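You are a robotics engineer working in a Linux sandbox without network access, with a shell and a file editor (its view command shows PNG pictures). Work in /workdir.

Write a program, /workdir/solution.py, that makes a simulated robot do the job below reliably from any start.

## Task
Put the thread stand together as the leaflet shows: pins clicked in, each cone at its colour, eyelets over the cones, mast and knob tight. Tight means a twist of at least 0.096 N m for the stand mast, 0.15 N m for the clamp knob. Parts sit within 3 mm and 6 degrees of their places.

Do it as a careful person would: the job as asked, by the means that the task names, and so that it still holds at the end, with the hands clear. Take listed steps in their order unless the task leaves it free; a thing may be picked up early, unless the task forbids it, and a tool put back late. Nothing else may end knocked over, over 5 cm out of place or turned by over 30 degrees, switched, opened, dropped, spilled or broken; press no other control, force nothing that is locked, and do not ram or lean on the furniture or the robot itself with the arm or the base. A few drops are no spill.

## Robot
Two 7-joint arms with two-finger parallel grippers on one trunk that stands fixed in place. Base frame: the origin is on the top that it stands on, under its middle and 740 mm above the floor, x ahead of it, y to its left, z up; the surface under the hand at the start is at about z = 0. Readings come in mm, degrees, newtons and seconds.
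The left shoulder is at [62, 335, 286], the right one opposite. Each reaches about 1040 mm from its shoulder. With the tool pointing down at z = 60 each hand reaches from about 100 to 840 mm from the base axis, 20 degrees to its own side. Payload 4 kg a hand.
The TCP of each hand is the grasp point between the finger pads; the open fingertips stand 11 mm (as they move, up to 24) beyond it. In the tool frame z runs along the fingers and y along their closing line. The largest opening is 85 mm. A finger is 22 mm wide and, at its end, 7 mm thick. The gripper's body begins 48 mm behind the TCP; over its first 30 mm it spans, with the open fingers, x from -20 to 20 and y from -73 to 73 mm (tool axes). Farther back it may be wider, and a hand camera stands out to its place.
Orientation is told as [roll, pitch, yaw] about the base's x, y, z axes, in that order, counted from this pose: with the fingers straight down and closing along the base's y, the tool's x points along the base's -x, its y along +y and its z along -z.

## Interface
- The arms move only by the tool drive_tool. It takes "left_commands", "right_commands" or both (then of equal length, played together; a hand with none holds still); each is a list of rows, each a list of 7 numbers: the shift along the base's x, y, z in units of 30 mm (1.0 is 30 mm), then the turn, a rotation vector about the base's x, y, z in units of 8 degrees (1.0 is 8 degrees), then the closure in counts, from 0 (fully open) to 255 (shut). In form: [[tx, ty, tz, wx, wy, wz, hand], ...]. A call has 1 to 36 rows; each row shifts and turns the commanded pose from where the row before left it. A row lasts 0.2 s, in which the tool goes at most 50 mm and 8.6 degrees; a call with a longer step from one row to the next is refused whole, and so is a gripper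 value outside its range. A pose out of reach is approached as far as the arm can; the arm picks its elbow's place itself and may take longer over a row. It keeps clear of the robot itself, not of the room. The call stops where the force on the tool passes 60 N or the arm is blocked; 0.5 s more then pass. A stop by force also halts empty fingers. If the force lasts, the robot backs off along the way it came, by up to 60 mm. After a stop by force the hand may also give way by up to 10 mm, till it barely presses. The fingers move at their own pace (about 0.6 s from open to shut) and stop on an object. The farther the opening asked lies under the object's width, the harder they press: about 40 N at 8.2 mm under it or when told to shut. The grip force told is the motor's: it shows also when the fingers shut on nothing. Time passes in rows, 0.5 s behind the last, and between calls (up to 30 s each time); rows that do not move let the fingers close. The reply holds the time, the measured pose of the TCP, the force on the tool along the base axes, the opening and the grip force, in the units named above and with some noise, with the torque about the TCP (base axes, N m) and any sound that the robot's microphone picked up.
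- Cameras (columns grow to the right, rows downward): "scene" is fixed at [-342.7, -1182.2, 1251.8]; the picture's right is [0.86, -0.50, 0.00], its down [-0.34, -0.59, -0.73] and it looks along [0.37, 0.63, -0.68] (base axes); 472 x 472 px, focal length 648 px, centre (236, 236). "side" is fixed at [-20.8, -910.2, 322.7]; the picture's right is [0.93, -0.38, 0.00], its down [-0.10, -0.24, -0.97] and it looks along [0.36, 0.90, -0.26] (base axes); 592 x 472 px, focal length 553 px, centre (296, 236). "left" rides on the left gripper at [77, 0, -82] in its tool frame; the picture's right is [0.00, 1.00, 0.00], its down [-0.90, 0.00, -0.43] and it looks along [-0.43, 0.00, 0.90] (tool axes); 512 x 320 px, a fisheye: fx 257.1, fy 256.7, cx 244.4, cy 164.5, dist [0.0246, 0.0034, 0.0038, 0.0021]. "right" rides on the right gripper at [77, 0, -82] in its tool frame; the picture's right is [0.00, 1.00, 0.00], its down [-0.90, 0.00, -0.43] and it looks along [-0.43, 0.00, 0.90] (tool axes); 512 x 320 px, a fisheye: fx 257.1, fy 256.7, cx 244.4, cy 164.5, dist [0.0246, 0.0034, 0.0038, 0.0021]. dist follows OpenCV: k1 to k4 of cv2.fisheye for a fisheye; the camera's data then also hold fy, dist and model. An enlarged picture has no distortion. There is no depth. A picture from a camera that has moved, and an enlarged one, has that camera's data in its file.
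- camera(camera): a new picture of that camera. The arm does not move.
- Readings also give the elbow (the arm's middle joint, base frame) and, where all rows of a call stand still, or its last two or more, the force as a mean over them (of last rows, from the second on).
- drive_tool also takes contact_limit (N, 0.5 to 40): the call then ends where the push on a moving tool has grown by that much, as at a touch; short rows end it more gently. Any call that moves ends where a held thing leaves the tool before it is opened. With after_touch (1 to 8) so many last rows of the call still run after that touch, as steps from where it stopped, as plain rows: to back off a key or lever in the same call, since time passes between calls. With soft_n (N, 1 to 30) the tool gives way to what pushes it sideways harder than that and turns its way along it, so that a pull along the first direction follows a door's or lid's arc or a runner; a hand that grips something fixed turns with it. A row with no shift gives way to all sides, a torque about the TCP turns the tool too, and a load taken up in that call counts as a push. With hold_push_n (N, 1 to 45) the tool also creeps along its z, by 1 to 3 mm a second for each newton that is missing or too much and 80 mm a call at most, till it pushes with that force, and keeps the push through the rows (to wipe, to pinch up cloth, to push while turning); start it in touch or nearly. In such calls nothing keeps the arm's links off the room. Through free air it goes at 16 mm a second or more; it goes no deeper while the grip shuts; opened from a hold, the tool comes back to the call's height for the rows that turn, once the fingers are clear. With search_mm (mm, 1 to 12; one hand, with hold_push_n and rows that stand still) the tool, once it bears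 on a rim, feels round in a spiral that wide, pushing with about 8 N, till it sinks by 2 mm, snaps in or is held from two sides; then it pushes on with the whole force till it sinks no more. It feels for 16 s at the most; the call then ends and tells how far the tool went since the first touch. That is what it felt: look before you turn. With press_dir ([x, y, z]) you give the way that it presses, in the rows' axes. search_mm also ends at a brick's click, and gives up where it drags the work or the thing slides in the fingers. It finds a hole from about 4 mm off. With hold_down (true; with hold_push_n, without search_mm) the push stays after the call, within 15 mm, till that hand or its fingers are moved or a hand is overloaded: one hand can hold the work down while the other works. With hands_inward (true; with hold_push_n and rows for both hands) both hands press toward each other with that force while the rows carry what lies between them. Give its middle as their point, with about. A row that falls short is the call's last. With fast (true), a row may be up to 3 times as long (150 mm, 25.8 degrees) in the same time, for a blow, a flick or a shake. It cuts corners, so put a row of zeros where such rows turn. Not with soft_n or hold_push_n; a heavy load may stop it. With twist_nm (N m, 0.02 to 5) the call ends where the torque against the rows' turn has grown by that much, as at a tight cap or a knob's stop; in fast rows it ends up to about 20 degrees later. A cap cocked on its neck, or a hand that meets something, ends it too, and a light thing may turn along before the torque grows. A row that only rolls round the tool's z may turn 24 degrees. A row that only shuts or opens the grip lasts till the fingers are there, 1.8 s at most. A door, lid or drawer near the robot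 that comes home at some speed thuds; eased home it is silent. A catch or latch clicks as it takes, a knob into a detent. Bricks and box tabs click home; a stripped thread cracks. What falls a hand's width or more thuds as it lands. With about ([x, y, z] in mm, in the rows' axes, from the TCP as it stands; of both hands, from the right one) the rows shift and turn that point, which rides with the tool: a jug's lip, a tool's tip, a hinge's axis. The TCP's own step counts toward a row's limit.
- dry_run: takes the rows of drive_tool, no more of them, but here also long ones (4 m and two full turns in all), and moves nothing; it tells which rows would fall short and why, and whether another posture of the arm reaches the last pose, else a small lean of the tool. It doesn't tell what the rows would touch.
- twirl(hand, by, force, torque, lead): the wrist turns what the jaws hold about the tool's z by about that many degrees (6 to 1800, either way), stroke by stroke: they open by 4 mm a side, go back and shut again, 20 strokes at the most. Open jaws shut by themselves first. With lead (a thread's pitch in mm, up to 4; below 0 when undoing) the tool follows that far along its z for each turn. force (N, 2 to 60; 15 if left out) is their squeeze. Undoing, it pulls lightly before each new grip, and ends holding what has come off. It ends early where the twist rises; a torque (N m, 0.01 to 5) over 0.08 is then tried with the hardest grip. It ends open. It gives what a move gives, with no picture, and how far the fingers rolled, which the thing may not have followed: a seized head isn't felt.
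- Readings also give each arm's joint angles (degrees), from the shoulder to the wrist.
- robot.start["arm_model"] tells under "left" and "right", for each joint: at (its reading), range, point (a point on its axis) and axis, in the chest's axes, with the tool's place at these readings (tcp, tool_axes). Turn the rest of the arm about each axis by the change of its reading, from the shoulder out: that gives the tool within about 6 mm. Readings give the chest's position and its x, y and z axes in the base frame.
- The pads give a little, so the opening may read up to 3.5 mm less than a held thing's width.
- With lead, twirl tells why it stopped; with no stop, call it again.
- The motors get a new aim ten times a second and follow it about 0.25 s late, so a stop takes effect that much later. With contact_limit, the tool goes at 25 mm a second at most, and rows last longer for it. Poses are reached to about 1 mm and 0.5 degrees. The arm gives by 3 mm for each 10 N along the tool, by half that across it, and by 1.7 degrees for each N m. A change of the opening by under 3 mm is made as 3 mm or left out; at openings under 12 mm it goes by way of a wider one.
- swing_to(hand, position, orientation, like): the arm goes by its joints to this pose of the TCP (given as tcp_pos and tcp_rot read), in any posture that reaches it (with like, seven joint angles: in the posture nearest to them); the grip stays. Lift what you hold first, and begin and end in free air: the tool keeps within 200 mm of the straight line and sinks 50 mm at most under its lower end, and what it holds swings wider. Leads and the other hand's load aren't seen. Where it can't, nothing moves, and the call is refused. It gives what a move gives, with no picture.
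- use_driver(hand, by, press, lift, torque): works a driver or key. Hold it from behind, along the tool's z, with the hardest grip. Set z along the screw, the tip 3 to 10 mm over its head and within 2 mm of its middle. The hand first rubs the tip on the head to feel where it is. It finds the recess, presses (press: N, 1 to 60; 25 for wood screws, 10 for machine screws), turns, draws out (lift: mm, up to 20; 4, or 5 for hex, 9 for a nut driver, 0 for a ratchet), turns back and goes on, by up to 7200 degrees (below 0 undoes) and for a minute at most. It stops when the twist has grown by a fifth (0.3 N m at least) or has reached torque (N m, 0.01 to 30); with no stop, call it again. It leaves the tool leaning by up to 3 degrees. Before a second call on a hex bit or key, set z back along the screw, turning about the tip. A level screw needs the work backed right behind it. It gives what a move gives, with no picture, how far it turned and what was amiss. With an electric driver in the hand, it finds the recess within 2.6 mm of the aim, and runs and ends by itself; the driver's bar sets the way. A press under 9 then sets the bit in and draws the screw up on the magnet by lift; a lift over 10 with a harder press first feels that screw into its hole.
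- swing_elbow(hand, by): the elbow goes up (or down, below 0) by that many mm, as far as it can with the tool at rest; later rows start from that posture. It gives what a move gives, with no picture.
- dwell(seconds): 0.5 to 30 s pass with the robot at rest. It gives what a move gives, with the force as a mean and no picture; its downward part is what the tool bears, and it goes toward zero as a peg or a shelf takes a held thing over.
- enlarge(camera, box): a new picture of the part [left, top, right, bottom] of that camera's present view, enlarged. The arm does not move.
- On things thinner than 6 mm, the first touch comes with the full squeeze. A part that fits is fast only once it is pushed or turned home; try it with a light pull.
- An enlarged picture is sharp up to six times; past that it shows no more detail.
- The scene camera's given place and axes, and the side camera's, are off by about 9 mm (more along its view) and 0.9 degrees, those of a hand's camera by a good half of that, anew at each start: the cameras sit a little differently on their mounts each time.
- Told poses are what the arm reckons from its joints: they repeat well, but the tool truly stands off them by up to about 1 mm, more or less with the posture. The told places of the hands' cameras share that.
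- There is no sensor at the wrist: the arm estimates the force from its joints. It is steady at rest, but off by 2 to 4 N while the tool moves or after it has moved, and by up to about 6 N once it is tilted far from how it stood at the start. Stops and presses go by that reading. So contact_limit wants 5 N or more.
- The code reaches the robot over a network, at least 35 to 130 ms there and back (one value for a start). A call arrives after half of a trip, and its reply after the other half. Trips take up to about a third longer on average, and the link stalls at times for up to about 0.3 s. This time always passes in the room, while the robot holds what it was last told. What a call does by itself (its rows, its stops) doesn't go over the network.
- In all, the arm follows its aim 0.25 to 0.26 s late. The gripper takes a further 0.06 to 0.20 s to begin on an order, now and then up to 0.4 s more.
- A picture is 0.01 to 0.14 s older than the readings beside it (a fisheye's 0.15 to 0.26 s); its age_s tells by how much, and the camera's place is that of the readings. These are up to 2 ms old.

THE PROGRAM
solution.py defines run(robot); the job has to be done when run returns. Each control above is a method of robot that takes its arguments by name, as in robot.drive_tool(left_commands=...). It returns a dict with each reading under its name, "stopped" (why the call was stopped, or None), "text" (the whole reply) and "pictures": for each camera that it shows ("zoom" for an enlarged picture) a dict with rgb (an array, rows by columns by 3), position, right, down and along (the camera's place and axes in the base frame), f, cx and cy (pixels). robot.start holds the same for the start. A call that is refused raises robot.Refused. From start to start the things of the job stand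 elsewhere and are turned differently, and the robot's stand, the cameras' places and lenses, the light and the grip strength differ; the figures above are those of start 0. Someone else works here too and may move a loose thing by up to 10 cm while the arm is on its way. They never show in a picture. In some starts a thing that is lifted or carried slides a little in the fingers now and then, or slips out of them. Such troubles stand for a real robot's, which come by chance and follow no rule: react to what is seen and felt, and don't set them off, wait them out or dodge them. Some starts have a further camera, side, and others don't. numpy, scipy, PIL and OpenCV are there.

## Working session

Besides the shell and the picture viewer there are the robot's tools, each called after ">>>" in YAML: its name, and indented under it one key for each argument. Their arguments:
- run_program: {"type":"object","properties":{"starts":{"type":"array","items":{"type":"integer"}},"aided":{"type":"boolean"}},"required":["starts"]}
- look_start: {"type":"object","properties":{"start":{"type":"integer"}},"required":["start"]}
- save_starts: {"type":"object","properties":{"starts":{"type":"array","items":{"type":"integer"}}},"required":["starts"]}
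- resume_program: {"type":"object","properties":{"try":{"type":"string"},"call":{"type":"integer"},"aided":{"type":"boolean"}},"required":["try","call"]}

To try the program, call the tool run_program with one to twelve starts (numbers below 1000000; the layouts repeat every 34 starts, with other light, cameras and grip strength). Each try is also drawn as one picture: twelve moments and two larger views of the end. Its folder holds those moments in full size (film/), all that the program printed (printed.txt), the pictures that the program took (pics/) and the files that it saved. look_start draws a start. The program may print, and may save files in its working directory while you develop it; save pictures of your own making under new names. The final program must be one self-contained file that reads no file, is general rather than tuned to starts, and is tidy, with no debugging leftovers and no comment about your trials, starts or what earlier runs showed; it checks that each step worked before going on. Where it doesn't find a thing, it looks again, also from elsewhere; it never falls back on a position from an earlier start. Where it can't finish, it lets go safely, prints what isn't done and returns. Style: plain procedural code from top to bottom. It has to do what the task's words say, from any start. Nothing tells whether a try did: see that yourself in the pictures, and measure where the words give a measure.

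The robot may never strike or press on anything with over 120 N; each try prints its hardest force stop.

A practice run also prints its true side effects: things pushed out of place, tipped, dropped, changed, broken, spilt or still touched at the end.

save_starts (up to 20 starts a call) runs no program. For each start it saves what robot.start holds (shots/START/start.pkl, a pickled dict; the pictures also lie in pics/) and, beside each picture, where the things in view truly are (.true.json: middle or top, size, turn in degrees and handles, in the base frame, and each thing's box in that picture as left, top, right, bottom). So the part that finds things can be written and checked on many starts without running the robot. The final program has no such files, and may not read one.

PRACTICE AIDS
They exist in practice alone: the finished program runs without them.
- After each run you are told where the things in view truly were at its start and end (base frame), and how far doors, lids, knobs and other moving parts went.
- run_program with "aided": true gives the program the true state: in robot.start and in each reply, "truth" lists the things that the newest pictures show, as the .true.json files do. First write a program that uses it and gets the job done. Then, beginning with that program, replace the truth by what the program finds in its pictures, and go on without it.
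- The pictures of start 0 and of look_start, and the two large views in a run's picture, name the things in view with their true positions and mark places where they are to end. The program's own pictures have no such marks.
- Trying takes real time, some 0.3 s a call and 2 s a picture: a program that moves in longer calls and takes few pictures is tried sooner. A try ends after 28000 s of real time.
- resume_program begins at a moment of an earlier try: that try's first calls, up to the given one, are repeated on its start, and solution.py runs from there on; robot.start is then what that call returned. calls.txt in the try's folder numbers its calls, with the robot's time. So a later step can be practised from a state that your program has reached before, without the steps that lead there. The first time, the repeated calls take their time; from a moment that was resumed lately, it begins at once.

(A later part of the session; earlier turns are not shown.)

>>> run_program:
  starts: [2,9,35,52]
  aided: true

```text
start 2: the program ran to its end; ended at 861 s after 712 calls; force stops 0; side effects: ts pad1 is still touched; picture: runs/022_start2/film.png
truly, at the start (base frame, mm): stand base middle [335.0, 80.0, 17.0], turned -90.0 degrees; felt pad middle [290.0, -293.0, 5.0], turned -124.0 degrees; cone insert middle [204.0, 188.0, 22.0], turned -39.0 degrees; thread cone middle [366.0, 535.0, 54.0], turned 103.0 degrees; felt pad middle [625.0, -297.0, 5.0], turned 156.0 degrees; cone insert middle [154.0, 277.0, 22.0], turned 62.0 degrees; thread cone middle [366.0, 306.0, 54.0], turned 84.0 degrees; felt pad middle [354.0, -183.0, 5.0], turned -168.0 degrees; cone insert middle [196.0, 123.0, 22.0], turned -46.0 degrees; thread cone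 middle [163.0, 434.0, 54.0], turned -14.0 degrees; felt pad middle [285.0, -439.0, 5.0], turned -68.0 degrees; cone insert middle [280.0, 294.0, 22.0], turned 51.0 degrees; thread cone middle [476.0, 302.0, 54.0], turned 166.0 degrees; guide bar middle [470.0, 108.0, 5.0], turned -87.0 degrees; spool pin middle [495.0, -110.0, 56.0], turned 0.0 degrees; spool pin middle [495.0, -155.0, 56.0], turned 0.0 degrees
truly, at the end (base frame, mm): stand base middle [335.0, 80.0, 17.0], turned -90.0 degrees; felt pad middle [290.0, -293.0, 5.0], turned -124.0 degrees; cone insert middle [204.0, 188.0, 22.0], turned -39.0 degrees; thread cone middle [366.0, 535.0, 54.0], turned 103.0 degrees; felt pad middle [350.0, -331.0, 454.0], turned 155.0 degrees; cone insert middle [154.0, 277.0, 22.0], turned 62.0 degrees; thread cone middle [366.0, 306.0, 54.0], turned 84.0 degrees; felt pad middle [354.0, -183.0, 5.0], turned -168.0 degrees; cone insert middle [196.0, 123.0, 22.0], turned -46.0 degrees; thread cone middle [163.0, 434.0, 54.0], turned -14.0 degrees; felt pad middle [285.0, -439.0, 5.0], turned -68.0 degrees; cone insert middle [280.0, 294.0, 22.0], turned 51.0 degrees; thread cone middle [476.0, 302.0, 54.0], turned 166.0 degrees; guide bar middle [470.0, 108.0, 5.0], turned -87.0 degrees; spool pin middle [321.0, 201.0, 55.0], turned -30.0 degrees; spool pin middle [321.0, 120.0, 55.0], turned -30.0 degrees
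the pad at the red mark: the pad does not go on; the pad at the red mark: the pad does not go on; the pad at the red mark: the pad does not go on; the pad at the red mark: the pad does not go on; the pad at the red mark: the pad does not go on; not done: the pad at the red mark real 755

start 9: the program ran to its end; ended at 834 s after 701 calls; force stops 0; side effects: ts pad1 is still touched; picture: runs/022_start9/film.png
truly, at the start (base frame, mm): stand base middle [287.0, -20.0, 17.0], turned -107.0 degrees; felt pad middle [358.0, -272.0, 5.0], turned -139.0 degrees; cone insert middle [354.0, 414.0, 22.0], turned 32.0 degrees; thread cone middle [589.0, 383.0, 54.0], turned 39.0 degrees; felt pad middle [228.0, -254.0, 5.0], turned -73.0 degrees; cone insert middle [449.0, 155.0, 22.0], turned 5.0 degrees; thread cone middle [379.0, 247.0, 54.0], turned 13.0 degrees; felt pad middle [279.0, -378.0, 5.0], turned -7.0 degrees; cone insert middle [105.0, 164.0, 22.0], turned -120.0 degrees; thread cone middle [210.0, 471.0, 54.0], turned -77.0 degrees; felt pad middle [599.0, -370.0, 5.0], turned 107.0 degrees; cone insert middle [218.0, 320.0, 22.0], turned 113.0 degrees; thread cone middle [469.0, 314.0, 54.0], turned -119.0 degrees; guide bar middle [489.0, -14.0, 5.0], turned -84.0 degrees; spool pin middle [495.0, -210.0, 56.0], turned 0.0 degrees; spool pin middle [495.0, -255.0, 56.0], turned 0.0 degrees
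truly, at the end (base frame, mm): stand base middle [287.0, -20.0, 17.0], turned -107.0 degrees; felt pad middle [358.0, -272.0, 5.0], turned -139.0 degrees; cone insert middle [354.0, 414.0, 22.0], turned 32.0 degrees; thread cone middle [589.0, 383.0, 54.0], turned 39.0 degrees; felt pad middle [350.0, 330.0, 452.0], turned 3.0 degrees; cone insert middle [449.0, 155.0, 22.0], turned 5.0 degrees; thread cone middle [379.0, 247.0, 54.0], turned 13.0 degrees; felt pad middle [279.0, -378.0, 5.0], turned -7.0 degrees; cone insert middle [105.0, 164.0, 22.0], turned -120.0 degrees; thread cone middle [210.0, 471.0, 54.0], turned -77.0 degrees; felt pad middle [599.0, -370.0, 5.0], turned 107.0 degrees; cone insert middle [218.0, 320.0, 22.0], turned 113.0 degrees; thread cone middle [469.0, 314.0, 54.0], turned -119.0 degrees; guide bar middle [489.0, -14.0, 5.0], turned -84.0 degrees; spool pin middle [309.0, 99.0, 55.0], turned -32.0 degrees; spool pin middle [285.0, 22.0, 55.0], turned -32.0 degrees
the pad at the red mark: the pad does not go on; the pad at the red mark: the pad does not go on; the pad at the red mark: the pad does not go on; the pad at the red mark: the pad does not go on; the pad at the red mark: the pad does not go on; not done: the pad at the red mark real 778

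start 35: the program ran to its end; ended at 772 s after 534 calls; force stops 0; side effects: none; picture: runs/022_start35/film.png
truly, at the start (base frame, mm): stand base middle [288.0, 71.0, 17.0], turned -90.0 degrees; felt pad middle [74.0, -197.0, 5.0], turned 18.0 degrees; cone insert middle [305.0, 367.0, 22.0], turned -55.0 degrees; thread cone middle [469.0, 471.0, 54.0], turned -38.0 degrees; felt pad middle [180.0, -327.0, 5.0], turned -16.0 degrees; cone insert middle [150.0, 93.0, 22.0], turned -27.0 degrees; thread cone middle [266.0, 293.0, 54.0], turned 8.0 degrees; felt pad middle [218.0, -211.0, 5.0], turned 3.0 degrees; cone insert middle [150.0, 1.0, 22.0], turned -178.0 degrees; thread cone middle [168.0, 283.0, 54.0], turned 26.0 degrees; felt pad middle [112.0, -79.0, 5.0], turned -171.0 degrees; cone insert middle [150.0, 374.0, 22.0], turned -102.0 degrees; thread cone middle [430.0, 311.0, 54.0], turned -108.0 degrees; guide bar middle [416.0, 30.0, 5.0], turned 84.0 degrees; spool pin middle [445.0, -160.0, 56.0], turned 0.0 degrees; spool pin middle [445.0, -205.0, 56.0], turned 0.0 degrees
truly, at the end (base frame, mm): stand base middle [288.0, 71.0, 17.0], turned -90.0 degrees; felt pad middle [74.0, -197.0, 5.0], turned 18.0 degrees; cone insert middle [305.0, 367.0, 22.0], turned -55.0 degrees; thread cone middle [469.0, 471.0, 54.0], turned -38.0 degrees; felt pad middle [180.0, -327.0, 5.0], turned -16.0 degrees; cone insert middle [150.0, 93.0, 22.0], turned -27.0 degrees; thread cone middle [266.0, 293.0, 54.0], turned 8.0 degrees; felt pad middle [243.0, 222.0, 25.0], turned 35.0 degrees; cone insert middle [150.0, 1.0, 22.0], turned -178.0 degrees; thread cone middle [168.0, 283.0, 54.0], turned 26.0 degrees; felt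 pad middle [112.0, -79.0, 5.0], turned -171.0 degrees; cone insert middle [150.0, 374.0, 22.0], turned -102.0 degrees; thread cone middle [430.0, 311.0, 54.0], turned -108.0 degrees; guide bar middle [416.0, 30.0, 5.0], turned 84.0 degrees; spool pin middle [275.0, 190.0, 55.0], turned -16.0 degrees; spool pin middle [274.0, 111.0, 55.0], turned -31.0 degrees
the pad at the red mark: the pad does not go on; the pad at the red mark: the pad slipped out of the left hand; the pad at the red mark: the pad is not to be found; the pad at the red mark: the pad is not to be found; the pad at the red mark: the pad is not to be found; not done: the pad at the red mark real 600

start 52: the program ran to its end; ended at 883 s after 752 calls; force stops 0; side effects: ts pad2 is still touched; picture: runs/022_start52/film.png
truly, at the start (base frame, mm): stand base middle [274.0, -15.0, 17.0], turned 121.0 degrees; felt pad middle [308.0, -268.0, 5.0], turned 10.0 degrees; cone insert middle [344.0, 361.0, 22.0], turned 110.0 degrees; thread cone middle [558.0, 415.0, 54.0], turned 67.0 degrees; felt pad middle [581.0, -368.0, 5.0], turned -36.0 degrees; cone insert middle [391.0, 250.0, 22.0], turned -105.0 degrees; thread cone middle [468.0, 185.0, 54.0], turned 147.0 degrees; felt pad middle [404.0, -309.0, 5.0], turned 61.0 degrees; cone insert middle [255.0, 226.0, 22.0], turned -37.0 degrees; thread cone middle [345.0, 450.0, 54.0], turned -33.0 degrees; felt pad middle [366.0, -420.0, 5.0], turned 119.0 degrees; cone insert middle [589.0, 301.0, 22.0], turned -138.0 degrees; thread cone middle [470.0, 366.0, 54.0], turned -89.0 degrees; guide bar middle [483.0, -29.0, 5.0], turned -90.0 degrees; spool pin middle [495.0, -210.0, 56.0], turned 0.0 degrees;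 spool pin middle [495.0, -255.0, 56.0], turned 0.0 degrees
truly, at the end (base frame, mm): stand base middle [274.0, -15.0, 17.0], turned 121.0 degrees; felt pad middle [308.0, -268.0, 5.0], turned 10.0 degrees; cone insert middle [344.0, 361.0, 22.0], turned 110.0 degrees; thread cone middle [558.0, 415.0, 54.0], turned 67.0 degrees; felt pad middle [581.0, -368.0, 5.0], turned -36.0 degrees; cone insert middle [391.0, 250.0, 22.0], turned -105.0 degrees; thread cone middle [468.0, 185.0, 54.0], turned 147.0 degrees; felt pad middle [351.0, -329.0, 453.0], turned 57.0 degrees; cone insert middle [255.0, 226.0, 22.0], turned -37.0 degrees; thread cone middle [345.0, 450.0, 54.0], turned -33.0 degrees; felt pad middle [366.0, -420.0, 5.0], turned 119.0 degrees; cone insert middle [589.0, 301.0, 22.0], turned -138.0 degrees; thread cone middle [470.0, 366.0, 54.0], turned -89.0 degrees; guide bar middle [483.0, -29.0, 5.0], turned -90.0 degrees; spool pin middle [348.0, -110.0, 55.0], turned -60.0 degrees; spool pin middle [306.0, -42.0, 55.0], turned -44.0 degrees
the pad at the red mark: the pad does not go on; the pad at the red mark: the pad does not go on; the pad at the red mark: the pad does not go on; the pad at the red mark: the pad does not go on; the pad at the red mark: the pad does not go on; not done: the pad at the red mark real 796
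```

```bash
cd /workdir && wc -l src/*.py
```

```text
   12 src/00_head.py
  106 src/10_motion.py
   43 src/20_camera.py
  179 src/30_fit.py
  105 src/35_shapes.py
   31 src/40_calibrate.py
  115 src/45_table.py
  170 src/50_space.py
   72 src/55_moves.py
  163 src/60_search.py
  149 src/70_handle.py
  160 src/80_steps.py
 1305 total
```

```bash
cd /workdir && dev/L 022_start2 | sed -n '/pad at the red/,$p' | head -70
```

```text
[188 274] ===== the pad at the red mark
[188 274] PICK pad right [626.4 -295. 0. ] yaw,pitch [180. -0.]
[190 278] fit pad [625.5 -296. 0. ] 0.0 d [-0.9 -0.9 0. ] share 1.00
[191 283] drive r [625.2 -296.7 21.1] [-0.1 0. -179.7] F[-0.7 1.1 1.1] op 74.0/0.0 q[1, 52, -2, 79, 2, 47, -5] []
[192 283] fit pad [624.8 -296.4 0. ] 0.0 d [-0.7 -0.4 0. ] share 0.96
[193 284] drive r [623.7 -296.9 21.5] [-0.1 0. -179.7] F[-0.5 1.4 0.7] op 74.0/0.0 q[1, 52, -2, 80, 2, 47, -5] []
[200 293] picked r [624.7 -296.8 124.8] [-0.1 0.1 -179.7] F[-0.5 0.9 -0.3] op 48.8/7.3 q[1, 44, -3, 75, 2, 60, -4] grip [-0.5 -0. 22.2]
[201 293] TRUE lifted pad off in tool [-0.2 0.2 2.1] tilt 0
[203 298] fit base [320.7 80.5 0. ] -89.8 d [0.2 -0.5 0. ] share 0.99
[205 300] fit ring [320.4 200.8 105. ] 0.0 d [-0. 0.3 0. ] share 1.00
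[206 301] over [320.6 201.2 130.7] release [320.6 201.1 60.2]
[207 301] TRUE over pad off in tool [0.7 0.5 2.1] tilt 0
[213 308] drive r [321.2 201.3 127.8] [-0.1 -0.1 -120. ] F[0.4 1.6 1. ] op 48.8/7.3 q[55, 48, -17, 67, 14, 65, -12] ['touch@8']
[217 313] drive r [322.1 202.2 127.6] [-0.1 -0.1 -119.5] F[-0.5 0.7 1.2] op 48.8/7.9 q[55, 48, -17, 67, 14, 65, -12] ['touch@7']
[224 321] drive r [320.3 203.4 128.9] [0. 0.4 -119.5] F[-0.2 0.2 1.4] op 48.8/7.5 q[55, 48, -17, 68, 14, 65, -12] ['touch@7']
[231 328] drive r [320.2 202.3 128.7] [-0.1 -0.1 -119.5] F[0. 0.6 1.6] op 48.8/7.1 q[55, 48, -17, 67, 14, 65, -12] ['touch@6']
[238 336] drive r [319.9 200.7 129. ] [-0.1 -0.1 -119.4] F[-0.5 1.5 0.9] op 48.8/7.3 q[55, 48, -17, 68, 14, 65, -12] ['touch@7']
[245 343] drive r [320.4 199.9 128.6] [-0.1 -0.1 -119.4] F[-0.6 1.7 1.3] op 48.8/7.3 q[55, 48, -17, 68, 14, 65, -12] ['touch@6']
[252 350] drive r [321.3 201. 128.6] [-0.1 -0.1 -119.4] F[-1.3 1.3 1.4] op 48.8/7.6 q[55, 48, -17, 67, 14, 65, -12] ['touch@7']
[259 358] drive r [323.8 202.5 128.7] [-0.1 0.2 -119.8] F[-0.4 1.4 1.2] op 48.8/7.7 q[55, 48, -17, 67, 13, 65, -12] ['touch@8']
[266 366] drive r [321.5 203.8 128.3] [-0.1 0.2 -119.3] F[-1.4 1.2 0.6] op 48.8/7.3 q[55, 48, -17, 67, 14, 65, -12] ['touch@7']
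[273 373] drive r [321.3 204.8 128.7] [-0.1 -0.3 -119.8] F[-2. 1.9 1.3] op 48.8/7.7 q[55, 49, -17, 66, 13, 66, -12] ['touch@6']
[276 377] drive r [318.8 203.4 128.5] [-0.1 0.2 -119.3] F[-1. 2.1 1.4] op 48.8/7.8 q[55, 48, -17, 67, 13, 65, -12] ['touch@7']
[279 380] drive r [317.6 202.4 128.6] [-0.1 0.2 -119.8] F[-0.5 1.7 1.7] op 48.8/7.4 q[55, 48, -16, 68, 13, 65, -12] ['touch@7']
[286 388] drive r [317.5 200.5 128.9] [-0.1 -0.3 -119.3] F[-0.3 1. 2.4] op 48.8/8.0 q[55, 48, -17, 68, 13, 65, -12] ['touch@7']
[289 392] drive r [318.8 199. 128.6] [-0.1 0.2 -119.8] F[-0.1 0.7 2.1] op 48.8/7.5 q[55, 47, -16, 69, 13, 64, -12] ['touch@7']
[293 396] drive r [320.8 199. 128.7] [-0.1 -0.3 -119.3] F[-0.2 0.9 1.4] op 48.8/8.2 q[55, 48, -17, 68, 13, 65, -11] ['touch@7']
[300 404] drive r [323.2 199.1 128.6] [-0.1 0.2 -119.3] F[-0.2 1.9 0.4] op 48.8/7.7 q[55, 48, -17, 68, 13, 65, -11] ['touch@7']
[307 411] drive r [324. 199.4 128.7] [-0.1 0.1 -119.8] F[-0.5 1.9 0.9] op 48.8/7.0 q[55, 48, -16, 68, 13, 65, -12] ['touch@7']
[308 412] PRINT the pad at the red mark: the pad does not go on
[310 413] fit base [320.9 80.5 0. ] -89.8 d [0.1 0. 0. ] share 0.99
[312 414] fit ring [320.4 202.1 105. ] 0.0 d [-0. 1.6 0. ] share 1.00
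[313 416] over [320.7 202.5 130.7] release [320.7 201.8 60.2]
[314 416] TRUE over pad off in tool [0.8 0.9 1.1] tilt 1
[316 419] drive r [320.7 202.5 127.3] [-0.1 0. -119.4] F[-1.2 2. 0.4] op 48.8/7.8 q[55, 48, -16, 67, 13, 65, -12] ['touch@9']
[323 427] drive r [321.9 203.5 127.2] [-0.1 -0.1 -119.4] F[-1.1 0.6 1.4] op 48.8/7.6 q[55, 48, -16, 67, 13, 65, -11] ['touch@7']
[326 430] drive r [321. 203.5 127.2] [-0.1 -0.1 -119.9] F[-0.9 -0.2 1.3] op 48.8/7.5 q[55, 48, -16, 67, 13, 65, -12] ['touch@8']
[333 438] drive r [320.3 203. 128.5] [-0.1 0. -119.4] F[0.4 1.2 0.7] op 48.8/7.7 q[55, 48, -16, 67, 13, 65, -12] ['touch@7']
[340 446] drive r [319.5 202.3 128.5] [-0.1 0. -119.4] F[-0.4 1. 1.2] op 48.8/7.8 q[55, 48, -16, 67, 13, 65, -12] ['touch@7']
[347 453] drive r [320.4 201.5 127.2] [-0.1 0. -119.4] F[0.1 2.3 1.7] op 48.8/6.9 q[55, 48, -16, 67, 13, 65, -11] ['touch@8']
[351 458] drive r [322.5 202.2 128.5] [-0.1 0. -119.9] F[0.5 2.7 1.2] op 48.8/7.6 q[55, 48, -16, 67, 13, 65, -12] ['touch@7']
[358 465] drive r [323.6 204. 128.6] [-0.1 0. -119.4] F[-0.7 2.7 1.7] op 48.8/7.5 q[55, 48, -16, 66, 13, 66, -11] ['touch@7']
[365 473] drive r [322.7 204.2 128.1] [-0.1 0. -119.4] F[-1.3 1.6 0.7] op 48.8/7.7 q[55, 48, -16, 66, 13, 66, -11] ['touch@7']
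[369 478] drive r [321. 205.4 128.3] [-0.1 0. -119.4] F[-1.4 1.2 0.4] op 48.8/7.8 q[56, 48, -16, 66, 13, 66, -11] ['touch@6']
[376 485] drive r [319.4 205.3 128.3] [-0.1 0. -119.9] F[-0.4 1.2 1. ] op 48.8/7.6 q[56, 48, -16, 67, 13, 65, -12] ['touch@7']
[382 492] drive r [318.1 203.7 128.5] [-0.1 0. -119.4] F[-0.6 1. 1.2] op 48.8/7.2 q[56, 48, -16, 67, 13, 65, -12] ['touch@8']
[385 495] drive r [317.8 201.6 128.4] [-0.1 0. -119.4] F[-0.8 1. 0.6] op 48.8/7.7 q[56, 48, -16, 68, 13, 65, -12] ['touch@7']
[392 503] drive r [319.4 199.9 128.5] [-0.1 0. -119.4] F[-0.7 1.3 0.3] op 48.8/7.7 q[55, 48, -16, 68, 13, 65, -11] ['touch@8']
[396 508] drive r [321.2 200.2 128.3] [-0.1 0. -119.9] F[-1.2 0.6 0.6] op 48.8/7.5 q[55, 48, -16, 68, 13, 65, -12] ['touch@7']
[403 515] drive r [323. 200.5 128.2] [-0.1 0. -119.4] F[-0.8 0.2 1.6] op 48.8/7.2 q[55, 48, -16, 67, 13, 65, -11] ['touch@7']
[410 523] drive r [324.1 201.8 128.3] [-0.1 0. -119.4] F[-1.7 1.2 1.5] op 48.8/7.6 q[55, 48, -16, 67, 13, 65, -11] ['touch@7']
[411 524] PRINT the pad at the red mark: the pad does not go on
[413 524] fit base [320.6 80.7 0. ] -89.8 d [-0.3 0.2 0. ] share 0.99
[415 526] fit ring [321.3 202.9 105. ] 0.0 d [1.1 2.2 0. ] share 1.00
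[416 527] over [321.6 203.3 130.7] release [321.1 202.3 60.2]
[417 527] TRUE over pad off in tool [-0.2 0.9 1.7] tilt 2
[419 531] drive r [321.7 203.2 127. ] [-0.1 0. -119.4] F[-0.9 1.2 0.6] op 48.8/7.6 q[56, 48, -16, 67, 13, 65, -11] ['touch@9']
[426 538] drive r [323.1 204. 128. ] [-0.1 0. -119.9] F[-0.4 1.9 0.1] op 48.8/7.7 q[56, 48, -15, 67, 12, 65, -11] ['touch@7']
[430 543] drive r [321.9 205.2 128. ] [-0.1 0. -119.4] F[-0.2 0.8 -0.3] op 48.8/7.8 q[56, 48, -15, 66, 12, 66, -11] ['touch@8']
[437 551] drive r [320.9 203.8 128. ] [-0.1 0. -119.4] F[-0.1 1.6 0.7] op 48.8/7.8 q[56, 48, -15, 67, 12, 65, -11] ['touch@8']
[444 558] drive r [320.6 202.4 127. ] [-0.1 0. -119.9] F[-0.4 1.5 1.9] op 48.8/7.3 q[56, 48, -15, 67, 12, 65, -11] ['touch@8']
[447 562] drive r [322.2 202. 126.9] [-0.1 0. -119.4] F[-0.8 1.5 2.3] op 48.8/8.0 q[55, 48, -15, 67, 12, 65, -11] ['touch@8']
[450 566] drive r [322.6 203. 126.9] [-0.1 0. -119.4] F[-0.5 1.6 2.4] op 48.8/7.4 q[56, 48, -15, 67, 12, 65, -11] ['touch@8']
[457 574] drive r [324.6 204.7 128. ] [-0.1 0. -119.4] F[-0.7 2. 2.3] op 48.8/7.2 q[55, 48, -15, 66, 12, 66, -11] ['touch@8']
[464 581] drive r [323.1 206. 128.1] [-0.1 0. -119.9] F[-2.1 2. 1.5] op 48.8/7.9 q[56, 48, -15, 66, 12, 66, -11] ['touch@8']
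[471 590] drive r [322.7 206.3 127.9] [-0.1 0. -119.4] F[-2.2 2.2 2. ] op 48.8/7.5 q[56, 49, -15, 66, 12, 66, -11] ['touch@8']
[475 595] drive r [319.8 206.8 127.9] [-0.1 0. -119.4] F[-2.5 2.3 1.4] op 48.8/7.5 q[56, 48, -15, 66, 12, 65, -11] ['touch@7']
[482 603] drive r [318. 204.5 128.2] [-0.1 0.1 -119.9] F[-1.8 1.7 0.6] op 48.8/8.0 q[56, 48, -15, 67, 12, 65, -12] ['touch@7']
[489 610] drive r [318.7 202.6 128.2] [-0.1 0.1 -119.4] F[-1.2 1.9 0.6] op 48.8/7.8 q[56, 48, -15, 68, 12, 65, -11] ['touch@8']
[493 616] drive r [320.2 201.7 128. ] [-0.2 -0.3 -119.4] F[-1.4 1.5 0.6] op 48.8/7.3 q[56, 48, -15, 67, 12, 65, -11] ['touch@8']
```

```bash
cd /workdir && cat src/00_head.py src/10_motion.py src/55_moves.py src/70_handle.py
```

```text
import math

import cv2
import numpy as np
from scipy.optimize import least_squares
from scipy.spatial import cKDTree
from scipy.spatial.transform import Rotation

HANDS = ("left", "right")
DOWN = np.diag([-1.0, 1.0, -1.0])
UP = np.array([0.0, 0.0, 1.0])
UPPER_ARM, FOREARM, WRIST = 421.0, 314.0, 309.5


class Mishap(Exception):
    """A step did not go as planned."""


def unit(v):
    return v / np.linalg.norm(v, axis=-1, keepdims=True)


def wrap(angle):
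    return (angle + 180.0) % 360.0 - 180.0


def heading(v):
    return math.degrees(math.atan2(v[1], v[0]))


def turn(vector):
    """Rotation matrix of a rotation vector given in degrees."""
    return cv2.Rodrigues(np.radians(np.asarray(vector, float)))[0]


def upright(x, y, z=0.0, yaw=0.0):
    """A pose: a place and the axes there."""
    return np.array([x, y, z], float), turn([0, 0, yaw])


def into(pose, points):
    return (points - pose[0]) @ pose[1]


def out_of(pose, points):
    return points @ pose[1].T + pose[0]


def joined(outer, inner):
    return out_of(outer, inner[0]), outer[1] @ inner[1]


def relative(outer, pose):
    return into(outer, pose[0]), outer[1].T @ pose[1]


def shifted(pose, shift):
    return pose[0] + shift, pose[1]


def tool_axes(yaw, pitch=0.0, roll=0.0):
    return turn([0, 0, yaw]) @ turn([0, pitch, 0]) @ turn([roll, 0, 0]) @ DOWN


def tool_angles(axes):
    """Yaw, pitch and roll of the tool's axes."""
    axes = axes @ DOWN
    return heading(axes[:, 0]), -math.degrees(math.asin(np.clip(axes[2, 0], -1, 1))), heading(axes[2, :0:-1])


def call(job, control, **arguments):
    try:
        reply = getattr(job["robot"], control)(**arguments)
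    except job["robot"].Refused as refusal:
        raise Mishap(f"{control} was refused: {refusal}") from refusal
    if "left_tcp_pos" in reply:
        job["now"] = reply
    job["heard"] += " ".join(line for line in reply["text"].splitlines() if line.startswith("heard"))
    return reply


def tool_pose(job, hand):
    roll, pitch, yaw = job["now"][hand + "_tcp_rot"]
    return np.array(job["now"][hand + "_tcp_pos"], float), tool_axes(yaw, pitch, roll)


def aimed_pose(job, hand):
    """Where the next rows start from: the last pose asked for, or after a stop the measured one."""
    return job["aim"][hand] or tool_pose(job, hand)


def drive(job, hand, poses, still=0, step=40.0, **options):
    """Lead the tool through the poses in straight pieces, then stand for some rows."""
    place, axes = aimed_pose(job, hand)
    rows = []
    for next_place, next_axes in poses:
        shift = next_place - place
        twist = Rotation.from_matrix(next_axes @ axes.T).as_rotvec(degrees=True)
        count = max(1, math.ceil(max(np.linalg.norm(shift) / step, np.linalg.norm(twist) / 8.0)))
        rows += [[*(shift / 30.0 / count).tolist(), *(twist / 8.0 / count).tolist(), job["closure"][hand]]] * count
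        place, axes = next_place, next_axes
    rows += [[0.0] * 6 + [job["closure"][hand]]] * still
    for first in range(0, len(rows), 36):
        reply = call(job, "drive_tool", **{hand + "_commands": rows[first:first + 36]}, **options)
        if reply["stopped"]:
            break
    kept = not reply["stopped"] and "hold_push_n" not in options and "out of reach" not in reply["text"]
    job["aim"][hand] = (place, axes) if kept else None
    return reply


def closure_for(opening):
    return float(np.interp(opening, [0.0, 7.9, 18.0, 25.2, 85.2], [255.0, 230.0, 200.0, 180.0, 0.0]))


def set_opening(job, hand, opening):
    job["closure"][hand] = closure_for(opening)
    return drive(job, hand, [], still=4)


def lead(job, hand, poses, **options):
    """Drive and check that it went through. Tells whether it ended early at a touch, where one was allowed."""
    reply = drive(job, hand, poses, **options)
    check_hold(job, hand)
    if reply["stopped"] and "contact_limit" not in options:
        raise Mishap(f"the {hand} hand was stopped: {reply['stopped']}")
    miss = relative(poses[-1], tool_pose(job, hand))
    if not reply["stopped"] and "contact_limit" not in options and max(np.linalg.norm(miss[0]), 100 * np.linalg.norm(miss[1] - np.eye(3))) > 6.0:
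        raise Mishap(f"the {hand} hand fell short")
    return bool(reply["stopped"])


def nudge(job, hand, shift, **options):
    return lead(job, hand, [shifted(aimed_pose(job, hand), shift)], **options)


def travel(job, hand, goal):
    job["aim"][hand] = None
    lead(job, hand, route(job, hand, goal), still=1)


def settle(job, hand, pose, point=np.zeros(3)):
    """Correct the tool, which is near the pose, till a point in its frame is where that pose puts it."""
    for _ in range(4):
        miss = out_of(tool_pose(job, hand), point) - out_of(pose, point)
        if np.linalg.norm(miss * [1.0, 1.0, 0.5]) < 0.35:
            return
        job["aim"][hand] = shifted(pose, miss)
        lead(job, hand, [pose], still=1)


def check_hold(job, hand):
    thing = held_by(job, hand)
    if thing is None:
        return
    grip = grip_of(thing)
    if job["now"][hand + "_opening"] < grip["width"] - 4.0 or job["now"][hand + "_gripper_force"] < 2.0:
        thing.update(pose=pose_of(job, thing), on=None)
        raise Mishap(f"the {thing['kind']} slipped out of the {hand} hand")


def mirror(job, hand):
    """Signs that turn the left arm's joint angles into this arm's."""
    sign = -np.sign(job["robot"].start["arm_model"][hand]["axis"][0][2])
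    return np.array([sign, 1, sign, 1, sign, 1, sign])


def ease_arm(job, hand):
    """Bring an elbow that has wandered aside back on top, high above the table."""
    if abs(job["now"][hand + "_joint angles"][2]) > 28.0 and not held_by(job, hand):
        bearing = np.clip(polar(job, hand, aimed_pose(job, hand))[0], -20.0, 20.0)
        pose = from_polar(job, hand, bearing, 340.0, 740.0)
        travel(job, hand, pose)
        joints = posture(job, hand, pose)[0] * mirror(job, hand)
        call(job, "swing_to", hand=hand, position=pose[0].tolist(), orientation=list(tool_angles(pose[1])[::-1]), like=joints.tolist())
        job["aim"][hand] = None


def make_room(job, hand, poses):
    """Park the other hand where it is well clear of this arm at these poses."""
    idle = other(hand)
    busy = cKDTree(np.vstack([arm_points(job, hand, pose, posture(job, hand, pose)[1]) for pose in poses]))
    now = arm_points(job, idle, tool_pose(job, idle), np.array(job["now"][idle + "_elbow"]))
    outward = np.sign(job["shoulder"][idle][1])
    parks = [from_polar(job, idle, outward * bearing, 290.0, 780.0) for bearing in (10.0, 35.0, 60.0, 85.0, 0.0)]
    parks = [pose for pose in parks if clearance(job, pose, 85.0, obstacles(job)) > 25.0]
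    gaps = [min(busy.query(arm_points(job, idle, pose, posture(job, idle, pose)[1]))[0].min(), 140.0) for pose in parks]
    if parks and (tool_pose(job, idle)[0][2] < 400.0 or outward * polar(job, idle, tool_pose(job, idle))[0] < -2.0
                  or busy.query(now)[0].min() < max(gaps) - 10.0):
        travel(job, idle, parks[int(np.argmax(gaps))])


def grip_of(thing):
    return GRIPS[thing["kind"].split()[-1]]


def grasp_pose(thing, pose, yaw, pitch):
    """The tool's pose for taking a thing that stands at a pose. A leaning tool meets it nearer its fingertips' low corner."""
    grip, axes = grip_of(thing), tool_axes(yaw, pitch)
    over, lean = grip["contact"] - grip["lowest"], math.radians(abs(pitch))
    inward = min(11.0, over / max(2.0 * math.sin(lean), 1e-6))
    contact = [-np.sign(pitch) * (11.0 - inward), 0.0, fingertip(grip["width"]) - (over - inward * math.sin(lean)) / math.cos(lean)]
    return out_of(pose, np.array([0.0, grip["aside"], grip["contact"]])) - axes @ contact, axes


def pick_options(thing, pitch):
    """Ways to take a thing: for each the tool's pose in the grip, just above it and drawn back."""
    pose = thing["pose"]
    yaws = np.arange(0.0, 360.0, 15.0) if "round" in SHAPES[thing["kind"]] else heading(pose[1][:, 1]) + np.array([0.0, 180.0])
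    grasps = [grasp_pose(thing, pose, yaw, pitch) for yaw in yaws]
    return [[grasp, shifted(grasp, 32.0 * UP), shifted(grasp, 32.0 * UP - 35.0 * grasp[1][:, 2]),
             shifted(grasp, 32.0 * UP - 70.0 * grasp[1][:, 2])] for grasp in grasps]


def holding_pose(target, grip):
    """The tool's pose that brings a thing, held at the grip's pose in the tool's frame, to the target."""
    axes = target[1] @ grip[1].T
    return target[0] - axes @ grip[0], axes


def place_options(job, thing, grip, seat):
    """Ways to seat a held thing: for each the tool's pose as it lets go, as the thing enters, and above the whole stand."""
    target = joined(job["base"]["pose"], upright(*seat))
    entry = grip_of(thing)["entry"]
    above = max(entry, *(part["pose"][0][2] + SHAPES[part["kind"]]["blocks"][:, 5].max() for part in seated(job) + [job["base"]]))
    pin = SHAPES["pin"]["solid"] + [0, 0, 5.0 - seat[2]] if entry == PIN_TOP else np.zeros((0, 3))
    short = next(short for short in np.arange(0.0, 80.0) if gap_to_blocks(hand_blocks(85.0), out_of(grip, pin - short * UP)) > 3.0)
    yaws = np.arange(0.0, 360.0, 15.0) if "round" in SHAPES[thing["kind"]] else [0.0]
    poses = [holding_pose((target[0], turn([0, 0, yaw]) @ target[1]), grip) for yaw in yaws]
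    return [[shifted(pose, rise * UP) for rise in (short, entry - seat[2] + HOVER, above - seat[2] + 30.0)] for pose in poses]


def seated(job, seat=None):
    return [thing for thing in job["things"] if thing["on"] == "stand"
            and (seat is None or np.linalg.norm(thing["pose"][0][:2] - seat[:2]) < 5.0)]


def plan_place(job, hand, thing, grip, seat):
    points = obstacles(job, [thing, job["base"]] + seated(job, seat))
    return easiest(job, hand, place_options(job, thing, grip, seat), grip_of(thing)["open"] - 4.0, points, 20.0)


def plan(job, thing, seat):
    """The hand and the poses with which a thing is best taken and brought to its seat, and the strain of that."""
    best, grip = (np.inf, None, None, None), grip_of(thing)
    points = obstacles(job, [thing])
    for pitch in sorted(np.arange(-grip["lean"], grip["lean"] + 1.0, 5.0), key=abs):
        for hand in HANDS:
            cost = 10.0 * (pitch != 0) + 1.2 * abs(pitch)
            options = pick_options(thing, pitch)
            for group in [options] if "round" in SHAPES[thing["kind"]] else [[option] for option in options]:
                picking, more = easiest(job, hand, group, grip["open"], points) if cost < best[0] else (None, np.inf)
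                if cost + more < best[0]:
                    placing, last = plan_place(job, hand, thing, relative(picking[0], thing["pose"]), seat)
                    best = min(best, (cost + more + last, hand, picking, placing), key=lambda entry: entry[0])
    return best


def pick(job, hand, thing, poses):
    """Take a thing and lift it clear."""
    grip, was = grip_of(thing), thing["pose"]
    yaw, pitch, _ = tool_angles(poses[0][1])
    job["closure"][hand] = closure_for(grip["open"])
    travel(job, hand, poses[-1])
    for width, rises in ((4.0 if thing["on"] == "rack" else 9.0, (32.0, 0.0)), (2.5, (0.0,))):
        look_at(job, hand, thing, width, 0.45)
        turned = 0.0 if "round" in SHAPES[thing["kind"]] else heading((was[1].T @ thing["pose"][1])[:, 0])
        grasp = grasp_pose(thing, thing["pose"], yaw + turned, pitch)
        if lead(job, hand, [shifted(grasp, rise * UP) for rise in rises], step=5.0, still=1, contact_limit=8.0):
            lead(job, hand, poses[1:])
            thing["on"] = None
            raise Mishap(f"the fingers met something on their way to the {thing['kind']}")
    settle(job, hand, grasp)
    place, axes = relative(tool_pose(job, hand), thing["pose"])
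    reply = set_opening(job, hand, grip["shut"])
    if abs(reply[hand + "_opening"] - grip["width"]) > 3.5 or reply[hand + "_gripper_force"] < 3.0:
        set_opening(job, hand, grip["open"])
        lead(job, hand, poses[1:])
        thing["on"] = None
        raise Mishap(f"the fingers did not close on the {thing['kind']}")
    thing.update(on=hand, pose=(place * [1, 0, 1], axes))
    lead(job, hand, [shifted(grasp, 32.0 * UP)], step=6.0)
    lead(job, hand, [shifted(poses[-1], grasp[0] - poses[0][0])], step=20.0)


def bring_over(job, hand, thing, seat):
    """Carry the held thing to its seat and measure that. Gives the tool's poses just above the entry and for letting go."""
    grip, shape = grip_of(thing), SHAPES[thing["kind"]]
    poses, _ = plan_place(job, hand, thing, thing["pose"], seat)
    if poses is None:
        raise Mishap(f"the {thing['kind']} cannot be brought to its seat as it is held")
    was = job["base"]["pose"]
    travel(job, hand, poses[-1])
    look_at(job, hand, job["base"], 9.0, 0.4)
    release, over, high = (joined(job["base"]["pose"], relative(was, pose)) for pose in poses)
    entry, lean = out_of(job["base"]["pose"], np.r_[seat[:2], grip["entry"]]), np.zeros(3)
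    if grip["ring"]:
        toward = unit(over[1][:, 0] * [1, 1, 0])
        extent = (shape["solid"] @ joined(over, thing["pose"])[1].T @ toward).max()
        beside = -(extent + 11.0) * toward + 6.0 * UP
        lead(job, hand, [shifted(high, beside), shifted(over, beside)], still=1)
        found = find_ring(job, hand, entry, grip["ring"], 4.0)
        lean = lean if found is None else found - entry
        lead(job, hand, [shifted(over, lean + 6.0 * UP)], step=15.0)
    share = np.interp(joined(release, thing["pose"])[0][2], [0.0, PIN_TOP], [0.3, 1.0]) if grip["entry"] == PIN_TOP else 1.0
    return shifted(over, lean), shifted(release, share * lean)


def thread_on(job, hand, thing, over, depth):
    """Lower the held thing till it has entered by some depth. Where it meets a rim, try gently a little to the side."""
    for aside in np.vstack([np.zeros(3), ring(1.5, 0, 6), ring(3.0, 0, 10)]):
        start = shifted(over, aside)
        lead(job, hand, [start], step=10.0, still=1)
        settle(job, hand, start, thing["pose"][0])
        nudge(job, hand, -(HOVER + depth) * UP, step=1.0, still=1, contact_limit=5.0)
        if pose_of(job, thing)[0][2] < grip_of(thing)["entry"] - 3.0:
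            return
        nudge(job, hand, (start[0][2] - aimed_pose(job, hand)[0][2]) * UP)
    raise Mishap(f"the {thing['kind']} does not go on")


def let_go(job, hand, thing, seat):
    """Open the fingers round a seated thing and draw them up clear of it."""
    thing.update(on="stand", pose=upright(*seat))
    nudge(job, hand, max(0.0, tool_pose(job, hand)[0][2] - aimed_pose(job, hand)[0][2]) * UP, contact_limit=40.0)
    set_opening(job, hand, grip_of(thing)["open"] - 4.0)
    top = max(grip_of(thing)["entry"], seat[2] + SHAPES[thing["kind"]]["blocks"][:, 5].max())
    nudge(job, hand, (top + 60.0 - aimed_pose(job, hand)[0][2]) * UP, step=15.0, still=1)


PIN_TOP, HOVER = 105.0, 3.5
GRIPS = {kind: dict(zip(("lowest", "contact", "aside", "width", "open", "shut", "lean", "entry", "ring"), values)) for kind, values in {
    "pin": (63.5, 82.0, 0.0, 8.0, 28.0, 0.0, 15, 20.0, 4.5),
    "pad": (1.5, 6.5, 0.0, 48.5, 74.0, 46.0, 40, PIN_TOP, 3.0),
    "insert": (6.0, 12.0, 0.0, 34.0, 54.0, 0.0, 40, PIN_TOP, 3.0),
    "cone": (75.7, 81.0, 0.0, 42.8, 64.0, 0.0, 40, PIN_TOP, None),
    "mast": (157.6, 180.0, 0.0, 16.0, 36.0, 0.0, 0, 34.0, 3.0),
    "bar": (1.5, 6.0, -24.3, 14.0, 36.0, 0.0, 30, 242.0, 2.1),
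    "knob": (3.5, 10.0, 0.0, 25.6, 48.0, 0.0, 0, 242.0, 2.1)}.items()}
```

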